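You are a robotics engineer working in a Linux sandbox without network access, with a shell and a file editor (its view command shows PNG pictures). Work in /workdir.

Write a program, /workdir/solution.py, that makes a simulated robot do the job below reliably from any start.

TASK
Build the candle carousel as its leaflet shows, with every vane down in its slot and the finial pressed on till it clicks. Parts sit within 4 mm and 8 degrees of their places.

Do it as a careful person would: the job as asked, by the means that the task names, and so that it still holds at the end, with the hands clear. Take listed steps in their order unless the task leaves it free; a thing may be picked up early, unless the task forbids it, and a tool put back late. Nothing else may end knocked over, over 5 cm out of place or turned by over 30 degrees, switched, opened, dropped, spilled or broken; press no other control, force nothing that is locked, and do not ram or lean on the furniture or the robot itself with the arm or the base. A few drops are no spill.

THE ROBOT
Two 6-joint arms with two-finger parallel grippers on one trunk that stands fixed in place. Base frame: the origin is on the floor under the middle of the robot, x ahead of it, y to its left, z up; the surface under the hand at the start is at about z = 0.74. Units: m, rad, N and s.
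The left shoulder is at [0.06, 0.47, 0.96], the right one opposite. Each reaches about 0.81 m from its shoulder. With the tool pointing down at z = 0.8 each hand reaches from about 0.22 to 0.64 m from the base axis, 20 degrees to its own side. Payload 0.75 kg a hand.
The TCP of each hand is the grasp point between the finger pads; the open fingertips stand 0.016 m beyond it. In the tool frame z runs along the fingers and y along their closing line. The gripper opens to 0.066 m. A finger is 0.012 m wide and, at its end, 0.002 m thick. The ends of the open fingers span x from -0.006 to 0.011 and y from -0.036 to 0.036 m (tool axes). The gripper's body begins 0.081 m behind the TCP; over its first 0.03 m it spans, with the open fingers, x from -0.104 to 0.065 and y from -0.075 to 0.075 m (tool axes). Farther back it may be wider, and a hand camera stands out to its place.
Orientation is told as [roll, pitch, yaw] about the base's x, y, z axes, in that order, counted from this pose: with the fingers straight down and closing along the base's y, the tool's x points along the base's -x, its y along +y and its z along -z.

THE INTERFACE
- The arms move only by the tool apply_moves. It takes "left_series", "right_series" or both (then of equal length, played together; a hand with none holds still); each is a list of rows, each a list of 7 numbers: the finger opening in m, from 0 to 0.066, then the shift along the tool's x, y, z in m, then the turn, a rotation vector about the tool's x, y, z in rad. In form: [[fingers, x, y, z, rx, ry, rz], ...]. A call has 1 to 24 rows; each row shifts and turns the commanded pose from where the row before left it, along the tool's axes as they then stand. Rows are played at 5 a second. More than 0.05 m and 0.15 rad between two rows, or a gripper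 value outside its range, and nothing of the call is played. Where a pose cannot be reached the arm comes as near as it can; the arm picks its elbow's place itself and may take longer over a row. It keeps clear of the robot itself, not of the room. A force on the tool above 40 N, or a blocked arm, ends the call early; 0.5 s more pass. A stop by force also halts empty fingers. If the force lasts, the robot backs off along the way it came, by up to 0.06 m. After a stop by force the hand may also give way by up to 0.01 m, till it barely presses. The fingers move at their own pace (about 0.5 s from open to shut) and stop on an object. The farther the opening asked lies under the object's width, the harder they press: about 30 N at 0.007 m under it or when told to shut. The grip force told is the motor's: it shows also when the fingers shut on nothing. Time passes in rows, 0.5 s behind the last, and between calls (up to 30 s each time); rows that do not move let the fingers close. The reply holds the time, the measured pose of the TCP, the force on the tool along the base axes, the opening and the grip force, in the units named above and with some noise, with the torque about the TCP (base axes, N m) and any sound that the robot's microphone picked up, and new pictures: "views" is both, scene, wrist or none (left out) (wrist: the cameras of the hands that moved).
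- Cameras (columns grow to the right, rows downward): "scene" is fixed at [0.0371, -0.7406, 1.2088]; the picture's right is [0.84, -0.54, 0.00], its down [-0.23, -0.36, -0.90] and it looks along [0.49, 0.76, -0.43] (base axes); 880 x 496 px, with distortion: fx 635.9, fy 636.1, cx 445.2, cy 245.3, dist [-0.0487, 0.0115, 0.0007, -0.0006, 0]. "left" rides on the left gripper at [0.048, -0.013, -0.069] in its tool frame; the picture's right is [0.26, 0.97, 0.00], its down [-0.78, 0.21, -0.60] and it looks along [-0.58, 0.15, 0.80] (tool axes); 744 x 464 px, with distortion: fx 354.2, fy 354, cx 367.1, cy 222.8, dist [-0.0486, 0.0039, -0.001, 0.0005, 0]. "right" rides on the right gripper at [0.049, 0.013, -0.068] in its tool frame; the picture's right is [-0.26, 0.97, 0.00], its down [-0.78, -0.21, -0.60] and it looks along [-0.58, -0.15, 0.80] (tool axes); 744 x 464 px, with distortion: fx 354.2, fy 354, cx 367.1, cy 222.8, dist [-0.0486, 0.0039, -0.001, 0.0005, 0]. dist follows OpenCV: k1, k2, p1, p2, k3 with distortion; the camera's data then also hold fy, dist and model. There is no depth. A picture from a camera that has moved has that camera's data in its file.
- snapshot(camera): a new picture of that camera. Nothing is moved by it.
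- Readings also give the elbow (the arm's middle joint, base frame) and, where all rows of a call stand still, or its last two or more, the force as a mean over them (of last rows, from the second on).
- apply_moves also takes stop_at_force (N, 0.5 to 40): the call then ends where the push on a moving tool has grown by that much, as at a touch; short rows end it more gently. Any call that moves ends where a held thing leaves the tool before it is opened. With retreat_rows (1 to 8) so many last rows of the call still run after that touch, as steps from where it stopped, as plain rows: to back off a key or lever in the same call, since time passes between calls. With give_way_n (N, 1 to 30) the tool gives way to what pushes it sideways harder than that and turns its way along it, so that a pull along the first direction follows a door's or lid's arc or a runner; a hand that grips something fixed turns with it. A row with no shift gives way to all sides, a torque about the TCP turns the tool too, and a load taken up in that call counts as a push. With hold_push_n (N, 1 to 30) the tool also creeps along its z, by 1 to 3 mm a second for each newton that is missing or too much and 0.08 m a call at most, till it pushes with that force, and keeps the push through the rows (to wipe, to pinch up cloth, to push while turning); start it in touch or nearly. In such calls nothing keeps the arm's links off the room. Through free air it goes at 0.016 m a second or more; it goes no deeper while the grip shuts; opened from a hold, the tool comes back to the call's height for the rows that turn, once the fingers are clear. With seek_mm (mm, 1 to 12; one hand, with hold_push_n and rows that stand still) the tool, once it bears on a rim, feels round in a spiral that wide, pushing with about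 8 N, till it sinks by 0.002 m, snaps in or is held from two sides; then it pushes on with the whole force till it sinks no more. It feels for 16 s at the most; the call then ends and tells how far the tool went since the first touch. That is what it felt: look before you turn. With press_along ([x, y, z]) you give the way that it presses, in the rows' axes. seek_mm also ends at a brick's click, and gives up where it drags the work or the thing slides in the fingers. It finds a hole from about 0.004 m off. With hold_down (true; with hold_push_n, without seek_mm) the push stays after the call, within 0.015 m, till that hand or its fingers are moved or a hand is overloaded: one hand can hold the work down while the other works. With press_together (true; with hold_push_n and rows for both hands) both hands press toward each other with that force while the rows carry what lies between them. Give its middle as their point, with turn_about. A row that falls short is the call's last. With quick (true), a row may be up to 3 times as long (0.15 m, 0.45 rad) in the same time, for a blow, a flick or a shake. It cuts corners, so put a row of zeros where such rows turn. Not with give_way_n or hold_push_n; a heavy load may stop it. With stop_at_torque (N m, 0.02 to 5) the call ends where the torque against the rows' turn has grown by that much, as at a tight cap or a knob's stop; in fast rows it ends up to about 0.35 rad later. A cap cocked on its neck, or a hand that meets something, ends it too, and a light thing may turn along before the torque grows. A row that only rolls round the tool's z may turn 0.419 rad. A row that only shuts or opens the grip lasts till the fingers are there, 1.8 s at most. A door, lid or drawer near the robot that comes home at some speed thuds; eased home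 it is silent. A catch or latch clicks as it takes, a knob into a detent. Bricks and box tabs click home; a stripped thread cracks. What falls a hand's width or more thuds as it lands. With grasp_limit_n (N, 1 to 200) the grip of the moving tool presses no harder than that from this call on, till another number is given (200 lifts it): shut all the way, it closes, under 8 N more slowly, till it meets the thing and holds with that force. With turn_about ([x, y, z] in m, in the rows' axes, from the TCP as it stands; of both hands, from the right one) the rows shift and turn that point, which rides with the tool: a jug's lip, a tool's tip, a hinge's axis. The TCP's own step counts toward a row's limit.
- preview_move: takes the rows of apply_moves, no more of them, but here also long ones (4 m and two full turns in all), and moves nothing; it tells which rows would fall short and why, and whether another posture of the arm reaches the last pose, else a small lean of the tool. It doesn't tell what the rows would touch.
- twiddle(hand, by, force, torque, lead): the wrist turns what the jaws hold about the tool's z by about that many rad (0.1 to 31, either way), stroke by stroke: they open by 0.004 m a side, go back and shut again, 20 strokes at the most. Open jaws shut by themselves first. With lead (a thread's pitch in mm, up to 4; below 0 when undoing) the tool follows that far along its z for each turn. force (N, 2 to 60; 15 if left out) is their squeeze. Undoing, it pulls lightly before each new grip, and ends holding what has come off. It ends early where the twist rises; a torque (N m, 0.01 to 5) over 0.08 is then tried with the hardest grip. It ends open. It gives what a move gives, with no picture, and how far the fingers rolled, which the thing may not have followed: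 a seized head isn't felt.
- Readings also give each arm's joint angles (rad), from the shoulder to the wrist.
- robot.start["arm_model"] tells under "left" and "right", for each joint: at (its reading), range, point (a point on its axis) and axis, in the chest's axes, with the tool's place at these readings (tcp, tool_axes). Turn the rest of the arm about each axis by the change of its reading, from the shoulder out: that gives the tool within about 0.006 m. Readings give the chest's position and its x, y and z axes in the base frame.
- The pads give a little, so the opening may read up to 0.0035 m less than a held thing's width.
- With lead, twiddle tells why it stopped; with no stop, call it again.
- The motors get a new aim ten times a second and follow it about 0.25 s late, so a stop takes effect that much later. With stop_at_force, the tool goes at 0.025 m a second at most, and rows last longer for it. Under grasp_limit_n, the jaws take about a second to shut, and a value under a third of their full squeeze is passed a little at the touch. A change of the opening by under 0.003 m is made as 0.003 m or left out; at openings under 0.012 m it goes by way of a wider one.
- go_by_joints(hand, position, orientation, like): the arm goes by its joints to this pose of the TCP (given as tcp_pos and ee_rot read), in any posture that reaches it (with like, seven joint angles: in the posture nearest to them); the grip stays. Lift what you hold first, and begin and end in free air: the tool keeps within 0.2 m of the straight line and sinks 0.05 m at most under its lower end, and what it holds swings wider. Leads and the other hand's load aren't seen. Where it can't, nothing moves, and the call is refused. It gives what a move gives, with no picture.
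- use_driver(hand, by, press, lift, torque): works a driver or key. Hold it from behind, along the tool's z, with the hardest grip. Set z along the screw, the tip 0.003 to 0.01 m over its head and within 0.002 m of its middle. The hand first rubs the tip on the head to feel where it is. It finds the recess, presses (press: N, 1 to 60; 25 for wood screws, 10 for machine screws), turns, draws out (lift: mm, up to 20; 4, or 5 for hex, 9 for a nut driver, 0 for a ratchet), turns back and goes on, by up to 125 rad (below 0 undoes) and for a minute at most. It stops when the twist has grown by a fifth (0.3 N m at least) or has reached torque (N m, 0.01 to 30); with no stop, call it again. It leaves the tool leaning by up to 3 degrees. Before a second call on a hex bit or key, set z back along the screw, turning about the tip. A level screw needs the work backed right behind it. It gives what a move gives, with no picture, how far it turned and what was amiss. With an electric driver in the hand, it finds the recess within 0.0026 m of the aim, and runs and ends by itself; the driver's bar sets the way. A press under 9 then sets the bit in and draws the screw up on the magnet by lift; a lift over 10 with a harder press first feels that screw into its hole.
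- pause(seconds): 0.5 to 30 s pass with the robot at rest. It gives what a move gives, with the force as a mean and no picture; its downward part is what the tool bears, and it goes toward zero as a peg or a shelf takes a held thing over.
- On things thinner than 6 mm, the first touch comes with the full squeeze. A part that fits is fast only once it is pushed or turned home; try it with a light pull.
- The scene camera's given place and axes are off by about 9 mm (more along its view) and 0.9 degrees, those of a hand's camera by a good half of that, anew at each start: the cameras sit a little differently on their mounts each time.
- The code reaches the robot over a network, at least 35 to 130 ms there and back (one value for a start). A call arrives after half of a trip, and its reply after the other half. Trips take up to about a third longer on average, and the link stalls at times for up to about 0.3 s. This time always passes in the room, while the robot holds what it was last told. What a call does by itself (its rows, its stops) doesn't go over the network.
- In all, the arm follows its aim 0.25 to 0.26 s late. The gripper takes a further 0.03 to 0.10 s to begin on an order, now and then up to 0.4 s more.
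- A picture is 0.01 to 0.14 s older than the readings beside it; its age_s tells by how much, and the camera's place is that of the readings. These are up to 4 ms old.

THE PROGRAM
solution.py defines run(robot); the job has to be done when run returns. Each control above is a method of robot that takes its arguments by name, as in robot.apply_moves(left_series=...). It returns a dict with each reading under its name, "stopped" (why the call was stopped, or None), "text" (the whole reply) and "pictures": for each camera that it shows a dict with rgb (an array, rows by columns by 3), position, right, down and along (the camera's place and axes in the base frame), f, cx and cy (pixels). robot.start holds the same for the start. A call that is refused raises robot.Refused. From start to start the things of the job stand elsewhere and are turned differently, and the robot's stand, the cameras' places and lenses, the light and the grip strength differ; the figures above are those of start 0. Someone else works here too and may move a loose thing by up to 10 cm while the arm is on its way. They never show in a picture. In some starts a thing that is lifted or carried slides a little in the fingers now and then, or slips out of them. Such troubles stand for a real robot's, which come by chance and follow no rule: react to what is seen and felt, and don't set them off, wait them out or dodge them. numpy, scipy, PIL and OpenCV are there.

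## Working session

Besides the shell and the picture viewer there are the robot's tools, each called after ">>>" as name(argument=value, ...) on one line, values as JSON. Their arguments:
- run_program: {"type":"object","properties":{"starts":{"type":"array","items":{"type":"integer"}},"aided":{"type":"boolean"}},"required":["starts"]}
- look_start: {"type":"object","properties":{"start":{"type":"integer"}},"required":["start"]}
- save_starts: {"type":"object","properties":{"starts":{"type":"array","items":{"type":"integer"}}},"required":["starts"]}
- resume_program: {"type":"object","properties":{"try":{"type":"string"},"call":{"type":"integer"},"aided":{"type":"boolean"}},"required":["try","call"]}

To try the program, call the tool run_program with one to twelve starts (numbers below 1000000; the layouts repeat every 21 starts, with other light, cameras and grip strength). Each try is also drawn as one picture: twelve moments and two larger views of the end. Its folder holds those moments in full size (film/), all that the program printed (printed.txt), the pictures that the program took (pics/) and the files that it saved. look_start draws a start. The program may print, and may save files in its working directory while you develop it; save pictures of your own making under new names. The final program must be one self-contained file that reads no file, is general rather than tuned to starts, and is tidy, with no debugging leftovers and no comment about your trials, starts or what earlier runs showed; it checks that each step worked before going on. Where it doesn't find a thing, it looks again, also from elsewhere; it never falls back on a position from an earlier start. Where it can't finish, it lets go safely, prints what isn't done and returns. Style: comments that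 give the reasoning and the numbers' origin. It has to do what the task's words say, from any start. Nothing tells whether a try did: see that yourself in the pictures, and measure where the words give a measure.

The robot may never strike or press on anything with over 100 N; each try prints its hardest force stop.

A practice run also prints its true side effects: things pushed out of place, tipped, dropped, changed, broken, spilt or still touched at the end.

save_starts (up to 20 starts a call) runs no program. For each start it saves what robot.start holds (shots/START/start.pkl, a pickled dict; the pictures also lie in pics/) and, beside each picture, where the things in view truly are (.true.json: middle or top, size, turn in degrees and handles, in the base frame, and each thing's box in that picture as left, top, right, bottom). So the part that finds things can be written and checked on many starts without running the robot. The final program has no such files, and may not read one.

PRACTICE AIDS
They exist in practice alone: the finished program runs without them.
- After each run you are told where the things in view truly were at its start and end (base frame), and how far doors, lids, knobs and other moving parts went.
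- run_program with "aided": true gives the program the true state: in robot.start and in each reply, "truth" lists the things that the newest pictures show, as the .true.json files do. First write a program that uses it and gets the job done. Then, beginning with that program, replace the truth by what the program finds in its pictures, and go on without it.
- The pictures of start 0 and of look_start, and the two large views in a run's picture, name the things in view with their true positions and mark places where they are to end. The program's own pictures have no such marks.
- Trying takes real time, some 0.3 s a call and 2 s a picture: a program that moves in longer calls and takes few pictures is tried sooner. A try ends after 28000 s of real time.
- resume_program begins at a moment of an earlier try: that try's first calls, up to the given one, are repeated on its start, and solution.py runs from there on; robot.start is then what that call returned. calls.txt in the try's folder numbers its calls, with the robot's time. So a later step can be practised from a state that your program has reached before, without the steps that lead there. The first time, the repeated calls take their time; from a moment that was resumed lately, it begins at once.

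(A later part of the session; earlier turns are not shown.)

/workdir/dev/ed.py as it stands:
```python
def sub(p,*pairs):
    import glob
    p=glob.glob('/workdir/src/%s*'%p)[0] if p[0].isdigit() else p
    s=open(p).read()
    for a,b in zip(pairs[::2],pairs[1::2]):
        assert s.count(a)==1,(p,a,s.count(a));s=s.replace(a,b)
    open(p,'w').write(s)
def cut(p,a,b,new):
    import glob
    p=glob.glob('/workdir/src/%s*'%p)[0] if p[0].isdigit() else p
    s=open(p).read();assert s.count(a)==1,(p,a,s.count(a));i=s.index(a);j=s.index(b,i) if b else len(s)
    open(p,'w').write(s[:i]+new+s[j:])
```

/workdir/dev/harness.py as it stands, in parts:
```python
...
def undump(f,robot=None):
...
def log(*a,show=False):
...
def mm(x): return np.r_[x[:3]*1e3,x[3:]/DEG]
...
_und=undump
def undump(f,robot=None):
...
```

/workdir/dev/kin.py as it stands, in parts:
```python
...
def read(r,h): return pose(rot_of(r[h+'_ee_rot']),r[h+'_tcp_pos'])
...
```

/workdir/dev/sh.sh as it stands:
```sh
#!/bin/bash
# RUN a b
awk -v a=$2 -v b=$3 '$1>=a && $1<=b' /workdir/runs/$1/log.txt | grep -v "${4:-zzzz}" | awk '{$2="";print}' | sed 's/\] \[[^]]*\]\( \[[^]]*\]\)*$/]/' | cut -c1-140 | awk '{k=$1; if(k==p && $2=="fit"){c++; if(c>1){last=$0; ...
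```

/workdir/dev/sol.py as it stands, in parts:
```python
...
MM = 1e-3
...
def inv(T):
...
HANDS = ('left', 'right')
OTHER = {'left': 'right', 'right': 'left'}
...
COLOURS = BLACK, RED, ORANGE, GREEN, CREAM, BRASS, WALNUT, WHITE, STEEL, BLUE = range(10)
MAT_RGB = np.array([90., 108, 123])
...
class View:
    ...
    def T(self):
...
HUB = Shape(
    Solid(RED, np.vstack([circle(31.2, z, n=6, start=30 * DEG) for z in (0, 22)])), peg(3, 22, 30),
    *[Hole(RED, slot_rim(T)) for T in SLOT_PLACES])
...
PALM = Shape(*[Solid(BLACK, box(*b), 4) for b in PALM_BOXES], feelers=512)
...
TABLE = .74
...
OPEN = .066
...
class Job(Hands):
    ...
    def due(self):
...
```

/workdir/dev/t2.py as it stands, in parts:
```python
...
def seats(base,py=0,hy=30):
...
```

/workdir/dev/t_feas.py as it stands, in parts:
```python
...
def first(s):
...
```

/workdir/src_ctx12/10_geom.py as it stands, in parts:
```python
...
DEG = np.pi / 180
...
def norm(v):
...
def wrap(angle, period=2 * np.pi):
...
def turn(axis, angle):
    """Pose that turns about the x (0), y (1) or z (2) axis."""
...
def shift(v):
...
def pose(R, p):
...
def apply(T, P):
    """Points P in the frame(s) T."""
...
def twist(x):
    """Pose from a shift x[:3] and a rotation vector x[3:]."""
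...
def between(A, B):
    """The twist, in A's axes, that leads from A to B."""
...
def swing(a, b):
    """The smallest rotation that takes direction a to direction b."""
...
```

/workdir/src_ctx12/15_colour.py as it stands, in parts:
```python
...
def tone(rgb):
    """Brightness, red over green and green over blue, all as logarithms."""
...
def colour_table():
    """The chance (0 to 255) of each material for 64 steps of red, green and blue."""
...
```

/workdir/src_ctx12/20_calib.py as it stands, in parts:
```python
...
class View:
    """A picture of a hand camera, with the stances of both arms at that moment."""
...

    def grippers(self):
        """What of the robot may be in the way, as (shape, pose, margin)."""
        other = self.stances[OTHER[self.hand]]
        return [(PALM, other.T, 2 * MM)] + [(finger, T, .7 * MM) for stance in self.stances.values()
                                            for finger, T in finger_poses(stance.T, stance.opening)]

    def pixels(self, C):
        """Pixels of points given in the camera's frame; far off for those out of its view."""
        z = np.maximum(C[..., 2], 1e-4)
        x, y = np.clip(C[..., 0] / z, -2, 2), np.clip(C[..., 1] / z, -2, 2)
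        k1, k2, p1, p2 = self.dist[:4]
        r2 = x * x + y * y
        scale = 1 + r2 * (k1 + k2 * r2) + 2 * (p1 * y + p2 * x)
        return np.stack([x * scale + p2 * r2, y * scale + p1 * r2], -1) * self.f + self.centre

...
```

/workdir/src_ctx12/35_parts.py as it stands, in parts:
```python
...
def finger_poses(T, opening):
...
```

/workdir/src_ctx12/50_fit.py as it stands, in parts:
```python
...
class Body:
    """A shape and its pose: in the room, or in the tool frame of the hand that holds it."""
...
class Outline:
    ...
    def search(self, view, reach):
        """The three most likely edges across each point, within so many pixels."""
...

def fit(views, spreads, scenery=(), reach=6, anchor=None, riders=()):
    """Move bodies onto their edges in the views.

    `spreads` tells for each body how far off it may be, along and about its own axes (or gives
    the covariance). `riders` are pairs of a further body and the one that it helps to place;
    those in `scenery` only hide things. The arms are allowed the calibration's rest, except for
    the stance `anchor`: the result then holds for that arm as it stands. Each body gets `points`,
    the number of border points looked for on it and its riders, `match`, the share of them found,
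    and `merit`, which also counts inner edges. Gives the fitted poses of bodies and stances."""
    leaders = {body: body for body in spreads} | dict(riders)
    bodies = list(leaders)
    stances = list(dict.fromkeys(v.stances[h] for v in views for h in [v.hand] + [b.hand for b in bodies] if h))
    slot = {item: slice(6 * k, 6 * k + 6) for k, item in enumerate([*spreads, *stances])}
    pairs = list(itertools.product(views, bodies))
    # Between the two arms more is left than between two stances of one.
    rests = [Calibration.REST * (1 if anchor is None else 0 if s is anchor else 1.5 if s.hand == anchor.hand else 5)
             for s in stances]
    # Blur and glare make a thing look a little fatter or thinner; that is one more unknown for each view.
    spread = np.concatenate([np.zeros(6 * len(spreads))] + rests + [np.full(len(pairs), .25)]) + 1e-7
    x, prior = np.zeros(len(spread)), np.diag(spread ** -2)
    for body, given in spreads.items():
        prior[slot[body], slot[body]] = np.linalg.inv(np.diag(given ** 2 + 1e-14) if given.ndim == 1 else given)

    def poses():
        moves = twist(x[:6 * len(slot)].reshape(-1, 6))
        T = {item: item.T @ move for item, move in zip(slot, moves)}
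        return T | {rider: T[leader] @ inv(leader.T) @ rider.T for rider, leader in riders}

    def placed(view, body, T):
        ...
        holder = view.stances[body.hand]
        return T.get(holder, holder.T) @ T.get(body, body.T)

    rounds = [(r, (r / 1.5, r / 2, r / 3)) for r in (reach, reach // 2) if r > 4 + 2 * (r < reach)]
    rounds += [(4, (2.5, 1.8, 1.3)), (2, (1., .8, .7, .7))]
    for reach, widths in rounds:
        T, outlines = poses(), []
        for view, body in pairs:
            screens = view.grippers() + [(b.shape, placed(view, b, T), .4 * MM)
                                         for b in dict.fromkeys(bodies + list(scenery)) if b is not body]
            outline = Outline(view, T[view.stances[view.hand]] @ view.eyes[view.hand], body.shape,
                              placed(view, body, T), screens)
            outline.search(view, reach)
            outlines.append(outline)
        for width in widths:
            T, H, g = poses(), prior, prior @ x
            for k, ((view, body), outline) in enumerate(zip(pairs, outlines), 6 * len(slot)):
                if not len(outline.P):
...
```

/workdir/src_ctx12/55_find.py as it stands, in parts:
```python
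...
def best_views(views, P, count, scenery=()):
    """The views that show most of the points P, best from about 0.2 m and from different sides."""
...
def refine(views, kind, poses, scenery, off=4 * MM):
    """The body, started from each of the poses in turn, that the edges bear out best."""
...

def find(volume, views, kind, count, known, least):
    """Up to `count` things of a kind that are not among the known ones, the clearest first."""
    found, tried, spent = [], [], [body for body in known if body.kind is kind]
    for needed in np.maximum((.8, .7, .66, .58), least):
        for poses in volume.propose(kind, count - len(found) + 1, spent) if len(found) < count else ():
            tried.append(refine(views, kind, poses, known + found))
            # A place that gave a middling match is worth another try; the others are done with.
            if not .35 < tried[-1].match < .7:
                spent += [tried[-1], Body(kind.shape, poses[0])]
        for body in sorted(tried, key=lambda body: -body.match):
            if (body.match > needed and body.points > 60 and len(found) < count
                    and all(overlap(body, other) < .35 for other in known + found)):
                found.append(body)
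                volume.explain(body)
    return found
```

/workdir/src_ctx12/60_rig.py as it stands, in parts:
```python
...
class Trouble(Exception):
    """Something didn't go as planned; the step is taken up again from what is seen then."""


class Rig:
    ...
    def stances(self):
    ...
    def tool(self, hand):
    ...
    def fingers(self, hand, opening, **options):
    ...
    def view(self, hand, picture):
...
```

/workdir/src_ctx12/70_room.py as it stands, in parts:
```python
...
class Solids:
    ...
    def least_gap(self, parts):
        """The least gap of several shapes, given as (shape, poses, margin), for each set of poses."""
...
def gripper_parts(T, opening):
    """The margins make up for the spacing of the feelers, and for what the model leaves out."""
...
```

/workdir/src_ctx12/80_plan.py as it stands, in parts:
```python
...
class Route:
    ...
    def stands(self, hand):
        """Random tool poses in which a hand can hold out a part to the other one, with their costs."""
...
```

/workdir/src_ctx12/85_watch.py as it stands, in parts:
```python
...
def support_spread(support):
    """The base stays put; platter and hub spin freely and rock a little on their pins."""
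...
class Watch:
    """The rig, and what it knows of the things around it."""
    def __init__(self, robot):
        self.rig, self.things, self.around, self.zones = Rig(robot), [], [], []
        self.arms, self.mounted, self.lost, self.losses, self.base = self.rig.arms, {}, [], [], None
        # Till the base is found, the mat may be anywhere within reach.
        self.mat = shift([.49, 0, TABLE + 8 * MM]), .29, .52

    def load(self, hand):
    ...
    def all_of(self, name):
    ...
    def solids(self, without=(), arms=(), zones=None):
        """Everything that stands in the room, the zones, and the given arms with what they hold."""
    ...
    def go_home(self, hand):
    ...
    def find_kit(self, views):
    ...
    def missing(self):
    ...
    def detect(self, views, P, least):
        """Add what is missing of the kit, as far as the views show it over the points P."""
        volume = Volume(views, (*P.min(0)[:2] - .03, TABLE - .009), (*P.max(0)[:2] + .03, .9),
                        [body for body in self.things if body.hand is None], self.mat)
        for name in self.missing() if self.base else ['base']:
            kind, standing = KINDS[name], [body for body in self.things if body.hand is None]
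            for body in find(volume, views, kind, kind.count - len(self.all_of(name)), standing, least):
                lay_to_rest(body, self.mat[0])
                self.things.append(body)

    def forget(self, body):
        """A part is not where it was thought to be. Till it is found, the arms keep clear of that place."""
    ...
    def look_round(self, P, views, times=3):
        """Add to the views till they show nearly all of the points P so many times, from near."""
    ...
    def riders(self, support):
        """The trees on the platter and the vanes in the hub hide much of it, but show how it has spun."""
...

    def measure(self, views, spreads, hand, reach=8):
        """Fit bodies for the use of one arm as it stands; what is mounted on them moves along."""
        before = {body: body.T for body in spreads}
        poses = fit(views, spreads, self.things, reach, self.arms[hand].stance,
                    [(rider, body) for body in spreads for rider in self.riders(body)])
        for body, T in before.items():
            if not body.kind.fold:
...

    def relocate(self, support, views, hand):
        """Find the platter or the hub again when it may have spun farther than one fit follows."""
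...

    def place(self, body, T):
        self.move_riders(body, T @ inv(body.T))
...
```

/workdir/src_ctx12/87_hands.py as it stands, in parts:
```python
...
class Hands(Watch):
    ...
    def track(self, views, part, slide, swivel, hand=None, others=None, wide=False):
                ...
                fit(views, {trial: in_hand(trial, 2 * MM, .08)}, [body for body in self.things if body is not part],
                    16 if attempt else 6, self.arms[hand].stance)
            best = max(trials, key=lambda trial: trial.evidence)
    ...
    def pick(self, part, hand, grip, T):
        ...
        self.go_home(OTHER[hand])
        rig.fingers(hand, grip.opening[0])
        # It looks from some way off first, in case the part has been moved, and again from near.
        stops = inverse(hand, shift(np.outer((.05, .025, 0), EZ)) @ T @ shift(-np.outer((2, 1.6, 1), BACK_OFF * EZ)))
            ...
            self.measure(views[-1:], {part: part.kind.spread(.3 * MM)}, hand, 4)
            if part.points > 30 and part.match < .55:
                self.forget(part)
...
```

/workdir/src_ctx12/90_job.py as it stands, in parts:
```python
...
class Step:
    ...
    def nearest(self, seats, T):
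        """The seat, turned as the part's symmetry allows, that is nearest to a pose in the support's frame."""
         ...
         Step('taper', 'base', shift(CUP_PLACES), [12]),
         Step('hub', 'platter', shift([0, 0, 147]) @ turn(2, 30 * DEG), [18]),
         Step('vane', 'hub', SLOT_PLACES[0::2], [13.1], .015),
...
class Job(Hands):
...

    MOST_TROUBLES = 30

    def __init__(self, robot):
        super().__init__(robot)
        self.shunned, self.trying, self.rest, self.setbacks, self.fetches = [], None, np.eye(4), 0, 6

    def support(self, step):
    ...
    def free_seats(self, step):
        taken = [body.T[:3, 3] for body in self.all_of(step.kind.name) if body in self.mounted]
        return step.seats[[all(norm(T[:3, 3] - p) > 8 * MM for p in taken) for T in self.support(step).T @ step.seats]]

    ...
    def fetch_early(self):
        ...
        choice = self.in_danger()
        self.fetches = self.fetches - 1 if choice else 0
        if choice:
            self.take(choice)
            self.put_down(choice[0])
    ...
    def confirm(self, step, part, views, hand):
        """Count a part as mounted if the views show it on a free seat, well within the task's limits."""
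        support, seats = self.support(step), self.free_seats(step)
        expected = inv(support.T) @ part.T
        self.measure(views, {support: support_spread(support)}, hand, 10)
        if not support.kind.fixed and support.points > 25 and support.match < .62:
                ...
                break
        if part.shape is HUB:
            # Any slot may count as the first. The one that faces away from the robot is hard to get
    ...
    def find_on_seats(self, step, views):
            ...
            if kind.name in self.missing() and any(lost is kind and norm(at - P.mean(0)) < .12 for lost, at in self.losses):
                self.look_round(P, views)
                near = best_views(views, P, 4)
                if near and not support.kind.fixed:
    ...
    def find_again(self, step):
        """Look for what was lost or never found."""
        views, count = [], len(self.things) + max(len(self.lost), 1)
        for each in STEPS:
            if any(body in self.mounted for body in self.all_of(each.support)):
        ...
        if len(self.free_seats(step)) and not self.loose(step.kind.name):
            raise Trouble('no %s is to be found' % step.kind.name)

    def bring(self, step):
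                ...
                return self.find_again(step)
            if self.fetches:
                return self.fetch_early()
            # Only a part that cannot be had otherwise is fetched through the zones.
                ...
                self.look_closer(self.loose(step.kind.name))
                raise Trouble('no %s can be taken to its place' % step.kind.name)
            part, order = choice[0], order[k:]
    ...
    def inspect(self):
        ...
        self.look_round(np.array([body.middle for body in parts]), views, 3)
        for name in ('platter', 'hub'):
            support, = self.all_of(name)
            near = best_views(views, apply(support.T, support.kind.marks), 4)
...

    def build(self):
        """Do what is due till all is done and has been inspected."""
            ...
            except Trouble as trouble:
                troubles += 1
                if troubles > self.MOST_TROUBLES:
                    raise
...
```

```bash
cd /workdir; cat > /tmp/e.py <<'E'
from ed import sub,cut
cut('15',"# Mean and spread of each","def tone(",'''FINGER_RGB = np.array([40., 35.8, 31.8])
# Material, mean and spread of tones, measured in pictures in which the mat has MAT_RGB. Cream looks
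# warmer in the shade and paler in full light.
TONES = np.array([
    [BLACK, 3.65, .05, .06, .40, .06, .07], [RED, 4.30, .88, .10, .40, .24, .10], [ORANGE, 4.55, .33, .43, .28, .06, .09],
    [GREEN, 4.20, -.42, .36, .25, .13, .10], [BRASS, 4.45, .28, .95, .45, .10, .28], [WALNUT, 4.32, .29, .20, .22, .055, .055],
    [WHITE, 5.24, .04, .08, .14, .03, .03], [STEEL, 4.60, .08, .07, .28, .06, .06], [BLUE, 4.68, -.17, -.12, .20, .04, .03],
    [CREAM, 5.12, .10, .27, .20, .05, .062], [CREAM, 4.55, .15, .31, .22, .03, .04], [CREAM, 5.25, .02, .18, .08, .025, .03]])


''')
sub('15',"""    fit = np.stack([(1 + (((tones - t[:3]) / t[3:]) ** 2).sum(1) / 8) ** -5.5 / t[3:].prod() ** .5 for t in TONES], -1)
""","""    fit = np.stack([(1 + (((tones - t[1:4]) / t[4:]) ** 2).sum(1) / 8) ** -5.5 / t[4:].prod() ** .5 for t in TONES], -1)
    fit = np.stack([fit[:, TONES[:, 0] == colour].max(1) for colour in COLOURS], -1)
""")
cut('15',"def mat_gain(rgb)",None,'''def finger_gain(rgb):
    """Factors that roughly undo a hand camera's colour cast; the darkest quarter of its picture is the fingers."""
    pixels = rgb[::4, ::4].reshape(-1, 3)
    gain = FINGER_RGB / pixels[np.argsort(pixels.sum(1))[:len(pixels) // 4]].mean(0)
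    return gain / gain.mean()


def mat_gain(rgb, guess):
    """Factors that undo a picture's exposure and colour cast; None if it shows too little mat."""
    pixels = rgb[::4, ::4].reshape(-1, 3)
    pixels = pixels[(abs(tone(pixels * guess / guess.mean()) - (4.88, -.17, -.12)) < (.5, .11, .09)).all(1)]
    return MAT_RGB / np.median(pixels, 0) if len(pixels) > 600 else None
''')
sub('20',"""        self.rgb, self.hand, self.stances, self.eyes = picture['rgb'], hand, stances, eyes
        own = mat_gain(self.rgb)
        self.gain = gain if own is None else own
""","""        self.rgb, self.hand, self.stances, self.eyes, self.gain = picture['rgb'], hand, stances, eyes, gain
""")
sub('60',"self.grip, self.stance, self.gain = OPEN, None, np.ones(3)","self.grip, self.stance, self.gains = OPEN, None, []",
"""        view = View(picture, hand, self.stances, self.calibration.eyes, self.arms[hand].gain)
        self.arms[hand].gain = view.gain
        return view""","""        gains = self.arms[hand].gains
        guess = np.median(gains, 0) if gains else finger_gain(picture['rgb'])
        if (gain := mat_gain(picture['rgb'], guess)) is not None:
            gains.append(gain)
        return View(picture, hand, self.stances, self.calibration.eyes, gains[-1] if gains else guess)""")
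E
PYTHONPATH=dev python /tmp/e.py
cat >> dev/harness.py <<'E'
def regain(views):
    """the present gain code on stored views"""
    G={h:[] for h in HANDS}
    for v in views:
        g=G[v.hand];guess=np.median(g,0) if g else finger_gain(v.rgb);x=mat_gain(v.rgb,guess)
        if x is not None: g.append(x)
        v.gain=g[-1] if g else guess;v.__dict__.pop('smooth',None)
    return views
_up=upgrade
def upgrade(job):
    for a in job.arms.values():
        if not hasattr(a,'gains'): a.gains=[a.gain]
    return _up(job)
E
cat > dev/t_kit.py <<'E'
from harness import *
import harness
harness.R=type('R',(),dict(n=0,t=0));os.makedirs('/tmp/k%d'%os.getpid());os.chdir('/tmp/k%d'%os.getpid())
Watch.look_round=lambda *a,**k:None;harness.dump=lambda *a:None
if os.environ.get('OLD'): sol.TONES=sol.TONES[:10];sol.COLOUR_TABLE=sol.colour_table()
for run in sys.argv[1:]:
    d='/workdir/runs/%s/'%run
    views=regain(undump(sorted(glob.glob(d+'d_*'))[0])[0]);old=_o=harness._und(sorted(glob.glob(d+'ck_*'))[0])
    w=Watch.__new__(Watch);w.rig=old.rig;w.arms=old.arms;w.things=[];w.mounted={};w.lost=[];w.losses=[];w.base=None;w.mat=shift([.49, 0, TABLE + 8 * MM]), .29, .52
    t=time.time();w.find_kit(views)
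    far=[(b.kind.name,(b.middle*1e3).round(),round(float(b.match),2),round(float(b.T[2,2]),2)) for b in w.things[2:] if min([norm(b.middle-o.middle) for o in old.things if o.kind is b.kind]+[1])>.004]
    print(run,'t %.0f'%(time.time()-t),'n',len(w.things),w.missing(),'vanes',' '.join('%.0f'%(100*b.match) for b in w.all_of('vane')),'least %.2f'%min(b.match for b in w.things if b.kind.name!='vane'),far,flush=True)
E
./py -c "import harness"; RUNS=$(ls runs/02[6-9]*/d_004[0-9].pkl | cut -d/ -f2 | sort -u | tr '\n' ' '); (cd dev; OLD=1 python t_kit.py $RUNS > /tmp/k_old.txt 2>&1 & python t_kit.py $RUNS > /tmp/k_new.txt 2>&1 ; wait) & sleep 560; paste -d'\n' /tmp/k_old.txt /tmp/k_new.txt | cut -c1-200
```

```text
026_start22 t 43 n 21 [] vanes 95 93 90 86 82 79 least 0.72 [('vane', array([241., 222., 759.]), 0.79, 0.1)]
026_start22 t 36 n 21 [] vanes 97 97 93 93 91 83 least 0.71 [('vane', array([241., 222., 759.]), 0.83, 0.1)]
026_start23 t 32 n 21 [] vanes 96 95 94 93 90 88 least 0.65 []
026_start23 t 35 n 21 [] vanes 96 95 94 93 92 91 least 0.65 []
026_start24 t 37 n 21 [] vanes 97 95 93 92 88 87 least 0.77 []
026_start24 t 37 n 21 [] vanes 98 95 95 93 93 92 least 0.76 []
026_start25 t 40 n 21 [] vanes 94 94 93 91 90 89 least 0.64 []
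026_start25 t 38 n 21 [] vanes 94 94 93 91 91 90 least 0.64 []
026_start26 t 35 n 21 [] vanes 97 96 94 94 92 84 least 0.64 []
026_start26 t 38 n 21 [] vanes 98 95 95 94 93 86 least 0.64 []
026_start27 t 37 n 21 [] vanes 99 96 96 93 91 91 least 0.67 []
026_start27 t 39 n 21 [] vanes 99 96 95 94 91 91 least 0.67 []
026_start29 t 43 n 21 [] vanes 96 93 92 90 87 75 least 0.71 []
026_start29 t 36 n 21 [] vanes 96 93 92 91 88 80 least 0.71 []
026_start31 t 34 n 21 [] vanes 97 96 95 94 90 89 least 0.75 []
026_start31 t 30 n 21 [] vanes 97 96 94 91 90 89 least 0.75 []
026_start32 t 56 n 21 [] vanes 97 96 96 91 89 93 least 0.74 [('taper', array([ 254., -332.,  791.]), 0.81, 0.95)]
026_start32 t 65 n 21 [] vanes 98 97 95 93 93 90 least 0.64 [('taper', array([ 267., -299.,  804.]), 0.64, 1.0)]
026_start33 t 44 n 21 [] vanes 98 96 96 95 94 82 least 0.66 []
026_start33 t 57 n 21 [] vanes 98 96 96 95 94 88 least 0.66 []
026_start41 t 37 n 21 [] vanes 98 96 96 93 92 83 least 0.73 []
026_start41 t 34 n 21 [] vanes 98 98 97 96 95 93 least 0.73 []
029_start42 t 36 n 21 [] vanes 96 95 95 94 92 87 least 0.70 []
029_start42 t 34 n 21 [] vanes 97 97 96 94 94 88 least 0.69 []
029_start49 t 45 n 21 [] vanes 95 95 93 91 87 79 least 0.70 []
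029_start49 t 34 n 21 [] vanes 97 96 95 94 93 83 least 0.70 []

029_start51 t 37 n 21 [] vanes 98 94 93 92 89 89 least 0.72 []
```

```bash
cd /workdir; cat > /tmp/s.py <<'E'
import re,glob,numpy as np,collections
np.set_printoptions(precision=2,suppress=True)
D=collections.defaultdict(list)
for f in glob.glob('runs/02[89]_*/log.txt'):
    for l in open(f):
        m=re.search(r'\d  mounted (\w+) \[(.*)\] (\S+)',l)
        if m: D[m[1]].append([*map(float,m[2].split()),float(m[3])])
for k,v in D.items(): v=np.array(v);print(k,len(v),'z',np.percentile(v[:,2],(0,10,50,90,100)),'xy',np.percentile(np.hypot(v[:,0],v[:,1]),(50,90,100)),'tilt',np.percentile(np.hypot(v[:,3],v[:,4]),(50,90,100)),'match',np.percentile(v[:,6],(0,10,50)))
E
python /tmp/s.py; for a in "55 485" "58 300"; do set -- $a; grep -h "^ *$2 " runs/029_start$1/log.txt | cut -c1-150; done; paste -d'\n' /tmp/k_old.txt /tmp/k_new.txt | cut -c1-200 | tail -n +27
```

```text
vane 59 z [-1.9   0.38  0.6   0.9   1.4 ] xy [0.57 0.9  2.02] tilt [3.14 3.64 5.17] match [0.59 0.74 0.84]
finial 9 z [-0.6  -0.44 -0.2  -0.1  -0.1 ] xy [0.36 0.71 0.71] tilt [0.67 1.16 1.34] match [0.72 0.74 0.81]
platter 12 z [0.1  0.5  0.6  0.79 1.1 ] xy [0.22 0.73 1.92] tilt [0.18 0.57 0.92] match [0.73 0.82 0.94]
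tree 36 z [0.   0.   0.35 0.55 1.1 ] xy [0.41 1.56 2.83] tilt [0.22 0.78 1.28] match [0.72 0.91 0.96]
post 24 z [-1.3  -0.07  0.25  0.57  1.2 ] xy [0.22 0.46 1.63] tilt [0.28 0.38 0.67] match [0.71 0.78 0.86]
beam 12 z [-1.   -0.88 -0.15  0.39  0.6 ] xy [0.65 0.85 2.28] tilt [0.69 1.23 1.48] match [0.7  0.79 0.87]
taper 51 z [-1.4 -1.1 -0.4  0.2  0.8] xy [0.42 0.71 1.  ] tilt [0.3  0.61 1.96] match [0.88 0.96 0.98]
hub 11 z [-1.5 -1.5 -0.4  0.1  1.7] xy [0.76 1.12 2.06] tilt [0.22 0.61 0.85] match [0.89 0.9  0.92]
 485 1302    fit r 2 platter 0.56/613 [ 0.8  0.5 -0.3  0.  -0.1  1.8] [-1.5 -1.   0.9]
 485 1302    fit r 2 platter 0.60/617 [-0.  -0.  -0.  -0.   0.  -1.7] [-1.  -1.9  0.5]
 485 1302    fit r 2 platter 0.56/644 [-0.  -0.  -0.  -0.   0.1  0.1] [-0.9 -2.   0.7]
 485 1302    fit r 2 platter 0.55/654 [-0.1 -0.   0.  -0.   0.1 -2.8] [-0.9 -2.   0.7]
 485 1302    fit r 2 platter 0.55/659 [-0.1 -0.   0.   0.   0.   4.3] [-1.  -2.   0.6]
 485 1302    fit r 2 platter 0.59/608 [-0.1  0.   0.   0.   0.1  3.8] [-1.  -2.   0.6]
 485 1302    fit r 2 platter 0.57/666 [-0.1  0.  -0.   0.   0.   2.5] [-0.9 -2.   0.6]
 485 1302    fit r 2 platter 0.55/687 [-0.1  0.1  0.   0.   0.   1. ] [-1.  -2.   0.6]
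 485 1302    fit r 2 platter 0.54/680 [-0.1  0.1  0.1  0.   0.  -3. ] [-1.  -2.1  0.6]
 485 1302    fit r 2 platter 0.53/595 [-0.   0.1 -0.   0.   0.   3.8] [-0.8 -2.1  0.4]
 485 1302    fit r 2 platter 0.54/617 [ 0.   0.1  0.   0.  -0.   0.9] [-0.8 -2.1  0.4]
 485 1302    fit r 2 platter 0.51/670 [ 0.   0.1 -0.   0.1 -0.   2.3] [-0.9 -2.   0.6]
 485 1302    fit r 2 platter 0.53/686 [ 0.   0.1 -0.   0.1 -0.   5.3] [-0.9 -1.9  0.6]
 485 1302    fit r 2 platter 0.53/665 [ 0.   0.1 -0.   0.1 -0.  -5.9] [-1.  -2.   0.7]
 485 1302    fit r 2 platter 0.54/652 [ 0.1  0.  -0.   0.  -0.1  4.1] [-1.  -2.   0.7]
 485 1302    fit r 2 platter 0.55/656 [ 0.1  0.1  0.   0.  -0.   4.4] [-1.  -2.   0.6]
 485 1302    fit r 2 platter 0.57/648 [ 0.  -0.  -0.1  0.  -0.1  3.1] [-0.9 -1.8  0.6]
 485 1302    fit r 2 platter 0.58/632 [-0.  -0.  -0.  -0.  -0.  -0.8] [-1.  -1.7  0.4]
 485 1302    fit r 2 platter 0.55/642 [ 0.  -0.  -0.  -0.  -0.   0.6] [-1.  -2.   0.6]
 485 1302    fit r 2 platter 0.56/626 [ 0.  -0.  -0.  -0.1 -0.1  4.3] [-1.  -1.9  0.6]
 485 1302    fit r 2 platter 0.56/629 [ 0.  -0.1 -0.  -0.1 -0.   3.2] [-1.  -2.   0.6]
 485 1302    fit r 2 platter 0.55/646 [ 0.  -0.1  0.  -0.  -0.   3.2] [-1.  -2.   0.6]
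 485 1302    fit r 2 platter 0.56/636 [-0.  -0.1 -0.  -0.1  0.   1.3] [-0.9 -2.   0.6]
 485 1302    fit r 2 platter 0.55/661 [-0.  -0.1  0.  -0.1  0.   1.2] [-1.  -1.9  0.6]
 485 1302    fit r 2 platter 0.61/627 [-0.1 -0.1  0.  -0.   0.   5.2] [-0.9 -2.6  1.1]
 485 1302    fit r 2 tree 0.40/205 d2.8 platter 0.51/618 d0.3 rel [ -21.5  -31.8    5.2   -2.8   -3.6 -149.6] [-0.9 -1.5  0.4]
 485 1302    fit r 2 tree 0.40/193 d0.2 platter 0.48/624 d0.1 rel [ -22.1  -31.3    5.3   -2.2   -5.6 -150.7] [-0.6 -1.2  0.4]
 485 1302    fit r 2 tree 0.33/190 d4.8 platter 0.54/619 d0.2 rel [ -21.3  -34.3    5.4   -2.3   -7.4 -146.8] [-1.2 -2.7  1.5]
 485 1302    fit r 2 tree 0.43/194 d4.2 platter 0.58/637 d0.2 rel [ -22.1  -30.5    5.4   -0.6   -5.1 -146.6] [-0.9 -2.6  1.4]
 485 1302  NOT mounted tree [ 3.  -2.8  0.4  3.5 -1.5  0.4] 0.43
 485 1302  forget tree [469.1  42.2 802.3]
 485 1302   TROUBLE the tree does not sit in its place ['bring', 'run']
 300  770    fit r 2 platter 0.85/549 [ 0.  -0.1 -0.6  0.   0.   0.1] [ 1.5 -3.9  4.1]
 300  770    fit r 2 tree 0.61/177 d0.6 platter 0.59/543 d0.0 rel [-18.   30.7   5.4  -0.1   0.   30.2] [ 1.5  0.4 -0.5]
 300  770    fit r 2 tree 0.55/183 d0.7 platter 0.56/541 d0.2 rel [-17.9  30.7   6.3   0.5   0.2  30. ] [ 0.7  0.2 -0.5]
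 300  770    fit r 2 tree 0.46/171 d4.1 platter 0.84/550 d0.1 rel [-15.7  31.2   1.5   0.1   0.3  30.1] [ 1.3 -3.7  3.9]
 300  770    fit r 2 tree 0.17/168 d2.6 platter 0.84/550 d0.0 rel [-15.9  30.5  -1.   -0.6   2.6  30.1] [ 1.3 -3.6  3.5]
 300  770  NOT mounted tree [ 1.4 -1.6 -6.   0.1  2.6  0.1] 0.17
 300  770  forget tree [470.1   3.9 789.8]
 300  770   TROUBLE the tree does not sit in its place ['bring', 'run']
029_start51 t 41 n 21 [] vanes 97 93 93 92 88 92 least 0.72 []
029_start51 t 37 n 21 [] vanes 98 94 93 92 89 89 least 0.72 []
```

```bash
cd /workdir; cat > dev/t_h.py <<'E'
from harness import *
import re
for d in sorted(glob.glob('/workdir/runs/029_start*')):
    L=open(d+'/log.txt').read().splitlines();o=[];want=False
    for l in L:
        if '  mount ' in l: want=True
        elif want and ' sink ' in l:
            want=False;n=int(l.split()[0]);f=max(f for f in glob.glob(d+'/m_*') if int(f[-8:-4])<n)
            views,bodies,things,T,b0,sp=undump(f)
            if len(views)<2: continue
            h=bodies[0].hand;st=views[1].stances[OTHER[h]];p=bodies[0].pose(views[0].stances)[:3,3]
            o.append((apply(T[st]@inv(st.T),p)-p)*1e3*(1 if h=='left' else -1))
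    o=np.array(o);print(d[-2:],len(o),'mean',o.mean(0),'sd',o.std(0),'max %.1f'%norm(o).max(),'resid max %.1f'%norm(o-o.mean(0)).max())
E
cd dev; python t_h.py; paste -d'\n' /tmp/k_old.txt /tmp/k_new.txt | cut -c1-200 | tail -n +29; grep -n "REST" ../src/*.py; grep -n "class Stance" -A8 ../src/20_calib.py
```

```text
42 20 mean [-0.1 -1.3  0.3] sd [0.8 0.6 0.7] max 4.2 resid max 3.4
49 19 mean [ 0.1 -2.   0.8] sd [0.6 0.4 0.7] max 2.9 resid max 2.0
51 18 mean [0.1 3.3 0. ] sd [0.7 1.2 0.9] max 5.2 resid max 3.8
53 19 mean [0.9 0.6 0.7] sd [0.5 0.5 0.5] max 2.4 resid max 1.4
55 17 mean [ 0.3  1.3 -0.8] sd [0.6 0.4 0.5] max 2.5 resid max 1.8
56 19 mean [-0.2  0.2  0.5] sd [0.6 0.4 0.4] max 1.7 resid max 1.7
57 20 mean [-0.1 -1.4 -0.4] sd [0.5 0.7 0.5] max 2.9 resid max 1.6
58 12 mean [ 0.  -1.3  3.4] sd [1.2 1.4 0.7] max 5.3 resid max 3.3
59 19 mean [0.  0.3 0.8] sd [0.5 0.4 0.4] max 1.7 resid max 1.2
60 19 mean [-0.6 -2.   0.3] sd [0.5 0.5 0.4] max 3.1 resid max 1.2
61 12 mean [0.8 0.9 0.1] sd [0.5 0.9 0.5] max 2.2 resid max 2.6
62 19 mean [-0.2  1.8  1.2] sd [0.8 0.9 0.6] max 4.1 resid max 2.4
../src/20_calib.py:113:    REST = np.array([.3 * MM] * 3 + [1e-3] * 3)   # what such a model leaves unexplained
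../src/20_calib.py:130:                                + [self.REST] * n_views)
../src/50_fit.py:110:    rests = [Calibration.REST * (1 if anchor is None else 0 if s is anchor else 1.5 if s.hand == anchor.hand else 5)
../src/55_find.py:89:        return chart * cv2.resize(free.astype(np.uint8), chart.shape[1::-1], interpolation=cv2.INTER_NEAREST)[..., None]
10:class Stance:
11-    """One arm at rest: its joint readings, its finger opening and where its tool truly is."""
12-
13-    def __init__(self, hand, q, opening, T):
14-        self.hand, self.q, self.opening, self.T = hand, q, opening, T
15-
16-
17-class View:
18-    """A picture of a hand camera, with the stances of both arms at that moment."""
```

```bash
cd /workdir; cat > /tmp/e.py <<'E'
from ed import sub,cut
cut('20',"    def grippers(self):","    def pixels(",'''    def grippers(self, fitted=None):
        """What of the robot may be in the way, as (shape, pose, margin); `fitted` has better poses of stances."""
        tools = {hand: (fitted or {}).get(stance, stance.T) for hand, stance in self.stances.items()}
        return [(PALM, tools[OTHER[self.hand]], 2 * MM)] + [
            (finger, T, .7 * MM) for hand in HANDS for finger, T in finger_poses(tools[hand], self.stances[hand].opening)]

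''')
sub('50',"def fit(views, spreads, scenery=(), reach=6, anchor=None, riders=()):","def fit(views, spreads, scenery=(), reach=6, anchor=None, apart=np.zeros(3), riders=()):",
"""    the stance `anchor`: the result then holds for that arm as it stands. Each body gets `points`,
    the number of border points looked for on it and its riders, `match`, the share of them found,
    and `merit`, which also counts inner edges. Gives the fitted poses of bodies and stances.\"\"\"""",
"""    the stance `anchor`: the result then holds for that arm as it stands, and the other arm is
    expected to be off by `apart`. Each body gets `points`, the number of border points looked for
    on it and its riders, `match`, the share of them found, and `merit`, which also counts inner
    edges. Gives the fitted poses of bodies and stances.\"\"\"""",
"""    pairs = list(itertools.product(views, bodies))
""","""    starts = [body.T for body in spreads] + [shift(apart * bool(anchor and s.hand != anchor.hand)) @ s.T for s in stances]
    pairs = list(itertools.product(views, bodies))
""",
"""        moves = twist(x[:6 * len(slot)].reshape(-1, 6))
        T = {item: item.T @ move for item, move in zip(slot, moves)}
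""","""        T = dict(zip(slot, starts @ twist(x[:6 * len(slot)].reshape(-1, 6))))
""",
"""view.grippers() + [(b.shape, placed(view, b, T), .4 * MM)
                                         for b""","""view.grippers(T) + [(b.shape, placed(view, b, T), .4 * MM)
                                          for b""")
sub('55',"def find(volume, views, kind, count, known, least):","def find(volume, views, kind, count, known, least, hints):",
'''"""Up to `count` things of a kind that are not among the known ones, the clearest first."""
    found, tried, spent = [], [], [body''','''"""Up to `count` things of a kind that are not among the known ones, the clearest first;
    `hints` are poses that are worth a try."""
    found, tried, spent = [], [refine(views, kind, [T], known) for T in hints], [body''')
sub('85',"""        # Till the base is found""","""        # How far the right arm is off the left one, beyond what the calibration has found.
        self.apart = np.zeros(3)
        # Till the base is found""",
"""            for body in find(volume, views, kind, kind.count - len(self.all_of(name)), standing, least):""",
"""            hints = [body.T for body in self.lost if body.shape is kind.shape]
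            for body in find(volume, views, kind, kind.count - len(self.all_of(name)), standing, least, hints):""",
"""    def measure(self, views, spreads, hand, reach=8):""","""    def anchor(self, hand):
        return self.arms[hand].stance, self.apart * (1 if hand == 'left' else -1)

    def measure(self, views, spreads, hand, reach=8):""",
"""reach, self.arms[hand].stance,
                    [(rider, body) for body in spreads for rider in self.riders(body)])
""","""reach, *self.anchor(hand),
                    [(rider, body) for body in spreads for rider in self.riders(body)])
        other, body = self.arms[OTHER[hand]].stance, next(iter(spreads))
        if other in poses and body.hand and body.match > .7:
            point = body.pose(self.rig.stances)[:3, 3]
            self.apart = (self.apart + (apply(poses[other] @ inv(other.T), point) - point) * (1 if hand == 'left' else -1)) / 2
""")
cut('85',"    def relocate(self","    def place(self",'''    def absent(self, part, views):
        """Whether the views show clearly that a part is not where it is thought to be."""
        seen, others = Body(part.shape, part.T), [body for body in self.things if body is not part]
        near = best_views(views, apply(part.T, part.kind.marks), 4, others)
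        if near:
            fit(near, {seen: part.kind.spread(2 * MM)}, others, 8)
        return seen.points > 80 and seen.match < .4

    def relocate(self, support, views, hand):
        """Find the platter or the hub again when it may have spun farther than one fit follows."""
        def fitted(angle):
            self.place(support, start @ turn(2, angle))
            self.measure(views, {support: 2 * support_spread(support)}, hand, 12)
            # Unless the pictures clearly say otherwise, it has hardly spun.
            found = support.points * (support.match - .35) * (.8 - .1 * abs(angle) if abs(angle) > .1 else 1)
            return found if support.match > .55 else -abs(angle), angle, support.T, support.match, support.points

        start, side = support.T, 360 // support.kind.fold
        spots = apply(inv(start), np.reshape([rider.T[:3, 3] for rider in self.riders(support)], (-1, 3)))
        period = next(angle for angle in range(side, 361, side)
                      if all(norm(spots - spot).min() < 8 * MM for spot in apply(turn(2, angle * DEG), spots)))
        results = [fitted(0)]
        results += map(fitted, wrap(np.arange(0, period, 15 if support.match < .62 else side)[1:] * DEG, period * DEG))
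        _, angle, T, support.match, support.points = max(results, key=lambda result: result[0])
        # Its sides look alike; only a rider that is missed tells that it has spun by whole sides.
        if abs(sides := angle - wrap(angle, side * DEG)) > .1:
            self.place(support, T @ turn(2, -sides))
            T = T if any(self.absent(rider, views) for rider in self.riders(support)) else support.T
        self.place(support, T)

''')
sub('87',"16 if attempt else 6, self.arms[hand].stance)","16 if attempt else 6, *self.anchor(hand))",
"""        rig.fingers(hand, grip.opening[0])
        # It looks from""","""        # The fingers may still be round the last part, or close beside it.
        sweep = np.linspace(arm.stance.opening, grip.opening[0], 4)
        if np.ptp(sweep) > 2 * MM and self.solids().least_gap(gripper_parts(np.array([rig.tool(hand)] * 4), sweep)).min() < 8 * MM:
            self.go_home(hand)
        rig.fingers(hand, grip.opening[0])
        # It looks from""",
"if part.points > 30 and part.match < .55:","if part.points > 30 and part.match < .48:")
sub('90',"shift([0, 0, 147]) @ turn(2, 30 * DEG), [18])","shift([0, 0, 146.3]) @ turn(2, 30 * DEG), [18.7])",
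"""        return step.seats[[all(norm(T[:3, 3] - p) > 8 * MM for p in taken) for T in self.support(step).T @ step.seats]]""",
"""        near = 8 * MM if step.kind.count > 1 else np.inf
        return step.seats[[all(norm(T[:3, 3] - p) > near for p in taken) for T in self.support(step).T @ step.seats]]""")
cut('90',"        expected = inv(support.T) @ part.T\n","        if part.shape is HUB:",'''        expected, known = inv(support.T) @ part.T, support.T
        self.measure(views, {support: support_spread(support)}, hand, 10)
        if not support.kind.fixed and support.points > 25 and support.match < .62:
            self.relocate(support, views, hand)
        # A fit that reaches far may take one edge of a thin part for the other; so a short one comes first.
        seen = support.T
        for start, reach, least in ((seen, 4, .7), (known, 4, .7), (seen, 10, .55), (known, 20, .6)):
            self.place(support, start)
            part.T = start @ expected
            for spread in (2.5 * MM, 1.5 * MM):
                self.measure(views, {part: part.kind.spread(spread), support: support_spread(support)}, hand, reach)
            T = inv(support.T) @ part.T
            off = between(step.nearest(seats, T), T)
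            if part.match > least and norm(off[:2]) < 3 * MM and off[2] < step.within and norm(off[3:5]) < 6 * DEG:
                self.mounted[part] = support
                break
        else:
            # Fits that have gone astray must not leave the support out of its place.
            self.place(support, seen)
            part.T = seen @ expected
''')
sub('90',"""                self.look_round(P, views)
                near = best_views(views, P, 4)""","""                self.lost.append(Body(kind.shape, support.T @ seat))
                self.look_round(P, views)
                near = best_views(views, P, 4)""")
cut('90',"        for name in ('platter', 'hub'):\n            support, = self.all_of(name)","    def build(self)",'''        for support in self.all_of('base') + self.all_of('platter') + self.all_of('hub'):
            near = best_views(views, apply(support.T, support.kind.marks), 4)
            if near and support.kind.fixed:
                self.measure(near, {support: 3 * support_spread(support)}, near[0].hand, 16)
            elif near:
                self.relocate(support, near, near[0].hand)
        for part in [part for part in parts if self.absent(part, views)]:
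            self.forget(part)

''')
E
PYTHONPATH=dev python /tmp/e.py; sed -i 's/^    for a in job.arms.values():/    if not hasattr(job,"apart"): job.apart=np.zeros(3)\n&/' dev/harness.py;  paste -d'\n' /tmp/k_old.txt /tmp/k_new.txt | cut -c1-200 | tail -n +29; grep -n "def wrap" -A3 src/10_geom.py; grep -n "def gripper_parts" -A22 src/70_room.py
```

```text
029_start53 t 80 n 21 [] vanes 97 97 96 94 91 91 least 0.66 [('taper', array([ 269., -299.,  808.]), 0.66, 1.0)]
029_start53 t 82 n 21 [] vanes 98 98 97 96 92 92 least 0.66 [('taper', array([ 269., -299.,  807.]), 0.66, 1.0)]

029_start55 t 42 n 21 [] vanes 98 95 92 89 81 84 least 0.70 [('vane', array([271., 113., 761.]), 0.81, -0.83)]
39:def wrap(angle, period=2 * np.pi):
40-    return (angle + period / 2) % period - period / 2
41-
42-
45:def gripper_parts(T, opening):
46-    """The margins make up for the spacing of the feelers, and for what the model leaves out."""
47-    return [(finger, F, 0.) for finger, F in finger_poses(T, opening)] + [(PALM, T, 5 * MM)]
48-
49-
50-def arm_parts(hand, q, opening, load=None):
51-    frames = link_frames(hand, q)
52-    return (gripper_parts(frames[-1], opening) + [(link, frames[k], 12 * MM) for k, link in LINKS.items()]
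53-            + ([(load.shape, frames[-1] @ load.T, 0.)] if load else []))
54-
55-
56-def awkwardness(arm, q):
57-    """The cost of postures. They keep some way from the joints' ends, from a stretched elbow and
58-    a straight wrist (where rows are ambiguous), and from folding the bracket onto the forearm."""
59-    read = q - arm.offsets
60-    spare = np.minimum(read - JOINT_LOW, JOINT_HIGH - read) - (.04, .008, .04, .08, .05, .08)
61-    fold = 2 - .35 * np.maximum(-np.cos(q[..., 5]), 0) - read[..., 4]
62-    slack = np.stack([spare.min(-1), read[..., 2] - .38, read[..., 4] - .16, fold], -1)
63-    cost = np.maximum(1 - slack / (.12, .5, .3, .15), 0) ** 2 @ (1, 1.5, 1, 1) + .03 * (q[..., 3] ** 2 + q[..., 5] ** 2)
64-    return np.where(slack.min(-1) > 0, cost, NEVER)
65-
66-
67-def tightness(gap, brush=0.):
```

```bash
cd /workdir; cat > /tmp/e.py <<'E'
from ed import sub,cut
sub('60','''    """Something didn't go as planned; the step is taken up again from what is seen then."""
''','''    """Something didn't go as planned; the step is taken up again from what is seen then. A
    trouble that a new try is unlikely to mend weighs more."""

    def __init__(self, text, weight=1):
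        super().__init__(text)
        self.weight = weight
''')
sub('90',"        self.shunned, self.trying, self.rest, self.setbacks, self.fetches = [], None, np.eye(4), 0, 6\n",
"        self.shunned, self.trying, self.rest, self.setbacks = [], None, np.eye(4), 0\n        self.fetches, self.all_handy = 8, False\n",
"""        self.fetches = self.fetches - 1 if choice else 0
        if choice:
""","""        self.all_handy = not choice
        if choice:
            self.fetches -= 1
""","""        views, count = [], len(self.things) + max(len(self.lost), 1)
""","""        views, count, self.all_handy = [], len(self.things) + max(len(self.lost), 1), False
""","            if self.fetches:\n","            if self.fetches and not self.all_handy:\n",
"raise Trouble('no %s is to be found' % step.kind.name)","raise Trouble('no %s is to be found' % step.kind.name, 12)",
"raise Trouble('no %s can be taken to its place' % step.kind.name)","raise Trouble('no %s can be taken to its place' % step.kind.name, 6)",
"                troubles += 1\n","                troubles += trouble.weight\n","MOST_TROUBLES = 30","MOST_TROUBLES = 32")
E
PYTHONPATH=dev python /tmp/e.py; sed -i 's/^    for a in job.arms.values():/    if not hasattr(job,"all_handy"): job.all_handy=not job.fetches\n&/' dev/harness.py
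cat > dev/t_conf.py <<'E'
from harness import *
import harness,re
harness.R=type('R',(),dict(n=0,t=0));os.chdir('/tmp');harness.dump=lambda *a:None;harness.log=lambda *a,**k:VERB and print(*a)
VERB='v' in sys.argv
def case(run,n):
    d='/workdir/runs/%s/'%run;num=lambda f:int(f[-8:-4])
    ck=max(f for f in glob.glob(d+'ck_*') if num(f)<n);job=undump(ck);ms=sorted(f for f in glob.glob(d+'m_*') if num(ck)<num(f)<=n)
    part=job.load('left') or job.load('right');hand=part.hand;k=job.things.index(part)
    for f in ms:
        views,bodies,things,T,b0,sp=undump(f)
        if f==ms[0]: first=things
        if f==ms[-1]: break
        last,lv=things,views
        other=views[0].stances[OTHER[hand]]
        if other in T: p=things[k].pose(views[0].stances)[:3,3];job.apart=(job.apart+(apply(T[other]@inv(other.T),p)-p)*(1 if hand=='left' else -1))/2
    for b,x in zip(job.things,last): b.T=x.T
    step=job.due();support=job.support(step);seat=step.nearest(job.free_seats(step),inv(support.T)@part.pose(lv[0].stances))
    U=first[job.things.index(support)].T;job.place(support,pose(swing(support.T[:3,2],U[:3,2])@support.T[:3,:3],U[:3,3]))
    for h in HANDS: job.arms[h].stance=views[0].stances[h]
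    if 'g' in sys.argv: regain(views)
    part.T,part.hand=support.T@seat@step.sag,None;t=time.time();r=job.confirm(step,part,views,hand);T=inv(support.T)@part.T
    print(run,n,part.kind.name,r,'%.2f sup %.2f'%(part.match,support.match),mm(between(step.nearest(step.seats,T),T)),job.apart*1e3,'t %.0f'%(time.time()-t),flush=True)
for a in sys.argv[1:]:
    if ':' in a: case(a.split(':')[0],int(a.split(':')[1]))
E
./py dev/t_conf.py 029_start58:746 029_start51:683 029_start58:300 029_start55:485 029_start51:932 029_start51:1073;  paste -d'\n' /tmp/k_old.txt /tmp/k_new.txt | cut -c1-200 | tail -n +31
```

```text
029_start58 746 hub True 0.96 sup 0.94 [ 0.8 -0.3 -0.5  0.1  0.1  0. ] [ 1.9 -2.5  2.5] t 0
029_start51 683 hub True 0.92 sup 0.91 [-0.1 -0.4 -1.8  0.4 -0.3 -0.1] [1.  4.3 0.4] t 0
029_start58 300 tree True 0.94 sup 0.86 [-0.1 -0.4  0.6  0.2  0.2 -0. ] [-0.9 -1.4  4.4] t 0
029_start55 485 tree False 0.96 sup 0.63 [-0.  0.  0. -0. -0.  0.] [ 0.9  1.7 -0.5] t 4
029_start51 932 vane True 0.89 sup 0.78 [ 0.7 -0.4  0.9 -0.7  2.8  0.8] [-0.5  3.8 -0.5] t 0
029_start51 1073 vane True 0.79 sup 0.70 [ 0.7 -0.2  0.2  0.4  2.8  0.2] [0.1 4.1 0.9] t 1
029_start55 t 38 n 21 [] vanes 96 94 93 90 81 80 least 0.70 []
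029_start55 t 42 n 21 [] vanes 98 95 92 89 81 84 least 0.70 [('vane', array([271., 113., 761.]), 0.81, -0.83)]
029_start56 t 49 n 21 [] vanes 97 96 96 94 86 85 least 0.67 []
```

```bash
cd /workdir; ./py dev/t_conf.py 029_start55:485 g v | cut -c1-150 | tail -12;  paste -d'\n' /tmp/k_old.txt /tmp/k_new.txt | cut -c1-200 | tail -n +33; dev/sh.sh 029_start55 470 483 "settle\|straight"; ./py dev/showm.py 029_start55 481
```

```text
   fit r 2 platter 0.74/624 [ 0.7  0.4 -0.2 -0.  -0.1 -4.2] [-1.  -2.   0.6]
   fit r 2 tree 0.56/204 d1.4 platter 0.85/643 d0.2 rel [ -18.   -31.7    5.4   -0.4   -1.4 -150.8] [-0.9 -2.8  1. ]
   fit r 2 tree 0.97/217 d1.0 platter 0.86/642 d0.2 rel [ -18.3  -30.9    5.5   -0.3   -0.4 -150.6] [-0.9 -2.5  0.9]
 mounted tree [ 0.1 -0.3  0.5  0.2 -0.3 -0.6] 0.97
029_start55 485 tree True 0.97 sup 0.86 [ 0.1 -0.3  0.5  0.2 -0.3 -0.6] [ 0.9  1.7 -0.5] t 0
029_start56 t 49 n 21 [] vanes 97 96 96 94 86 85 least 0.67 []

475  fit r 2 tree 0.80/168 d0.3 platter 0.68/665 d0.1 rel [ -16.8 -29.7 20.7 0.1 -0.2 -146.9]
476  sink 11.5 [-2. -0.9 -9.6] F [ 7.5 6.3 -2.2]
478  fit r 2 tree 0.80/169 d0.1 platter 0.64/590 d0.4 rel [ -18.3 -30.6 11.4 -0.7 -0.7 -145.5]
481  fit r 2 tree 0.80/178 d0.0 platter 0.59/533 d0.8 rel [ -21.5 -28.6 5.8 -2.2 -2.2 -151.9]
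482  fingers r 33.7->33.7 0.1
481 [ -21.48  -28.63    5.84   -2.19   -2.25 -151.92]
```

```bash
cd /workdir; ps aux | grep t_kit | head -3; tail -n 4 /tmp/k_old.txt /tmp/k_new.txt | cut -c1-200; free -m | head -2
```

```text
agent     9120  0.0  0.0   4320  2612 ?        S    16:20   0:00 grep t_kit
==> /tmp/k_old.txt <==
029_start51 t 41 n 21 [] vanes 97 93 93 92 88 92 least 0.72 []
029_start53 t 80 n 21 [] vanes 97 97 96 94 91 91 least 0.66 [('taper', array([ 269., -299.,  808.]), 0.66, 1.0)]
029_start55 t 38 n 21 [] vanes 96 94 93 90 81 80 least 0.70 []
029_start56 t 49 n 21 [] vanes 97 96 96 94 86 85 least 0.67 []

==> /tmp/k_new.txt <==
029_start51 t 37 n 21 [] vanes 98 94 93 92 89 89 least 0.72 []
029_start53 t 82 n 21 [] vanes 98 98 97 96 92 92 least 0.66 [('taper', array([ 269., -299.,  807.]), 0.66, 1.0)]
029_start55 t 42 n 21 [] vanes 98 95 92 89 81 84 least 0.70 [('vane', array([271., 113., 761.]), 0.81, -0.83)]
029_start56 t 89 n 21 [] vanes 97 97 97 96 95 83 least 0.66 []
               total        used        free      shared  buff/cache   available
Mem:            3984         795        2627          13         857        3189
```

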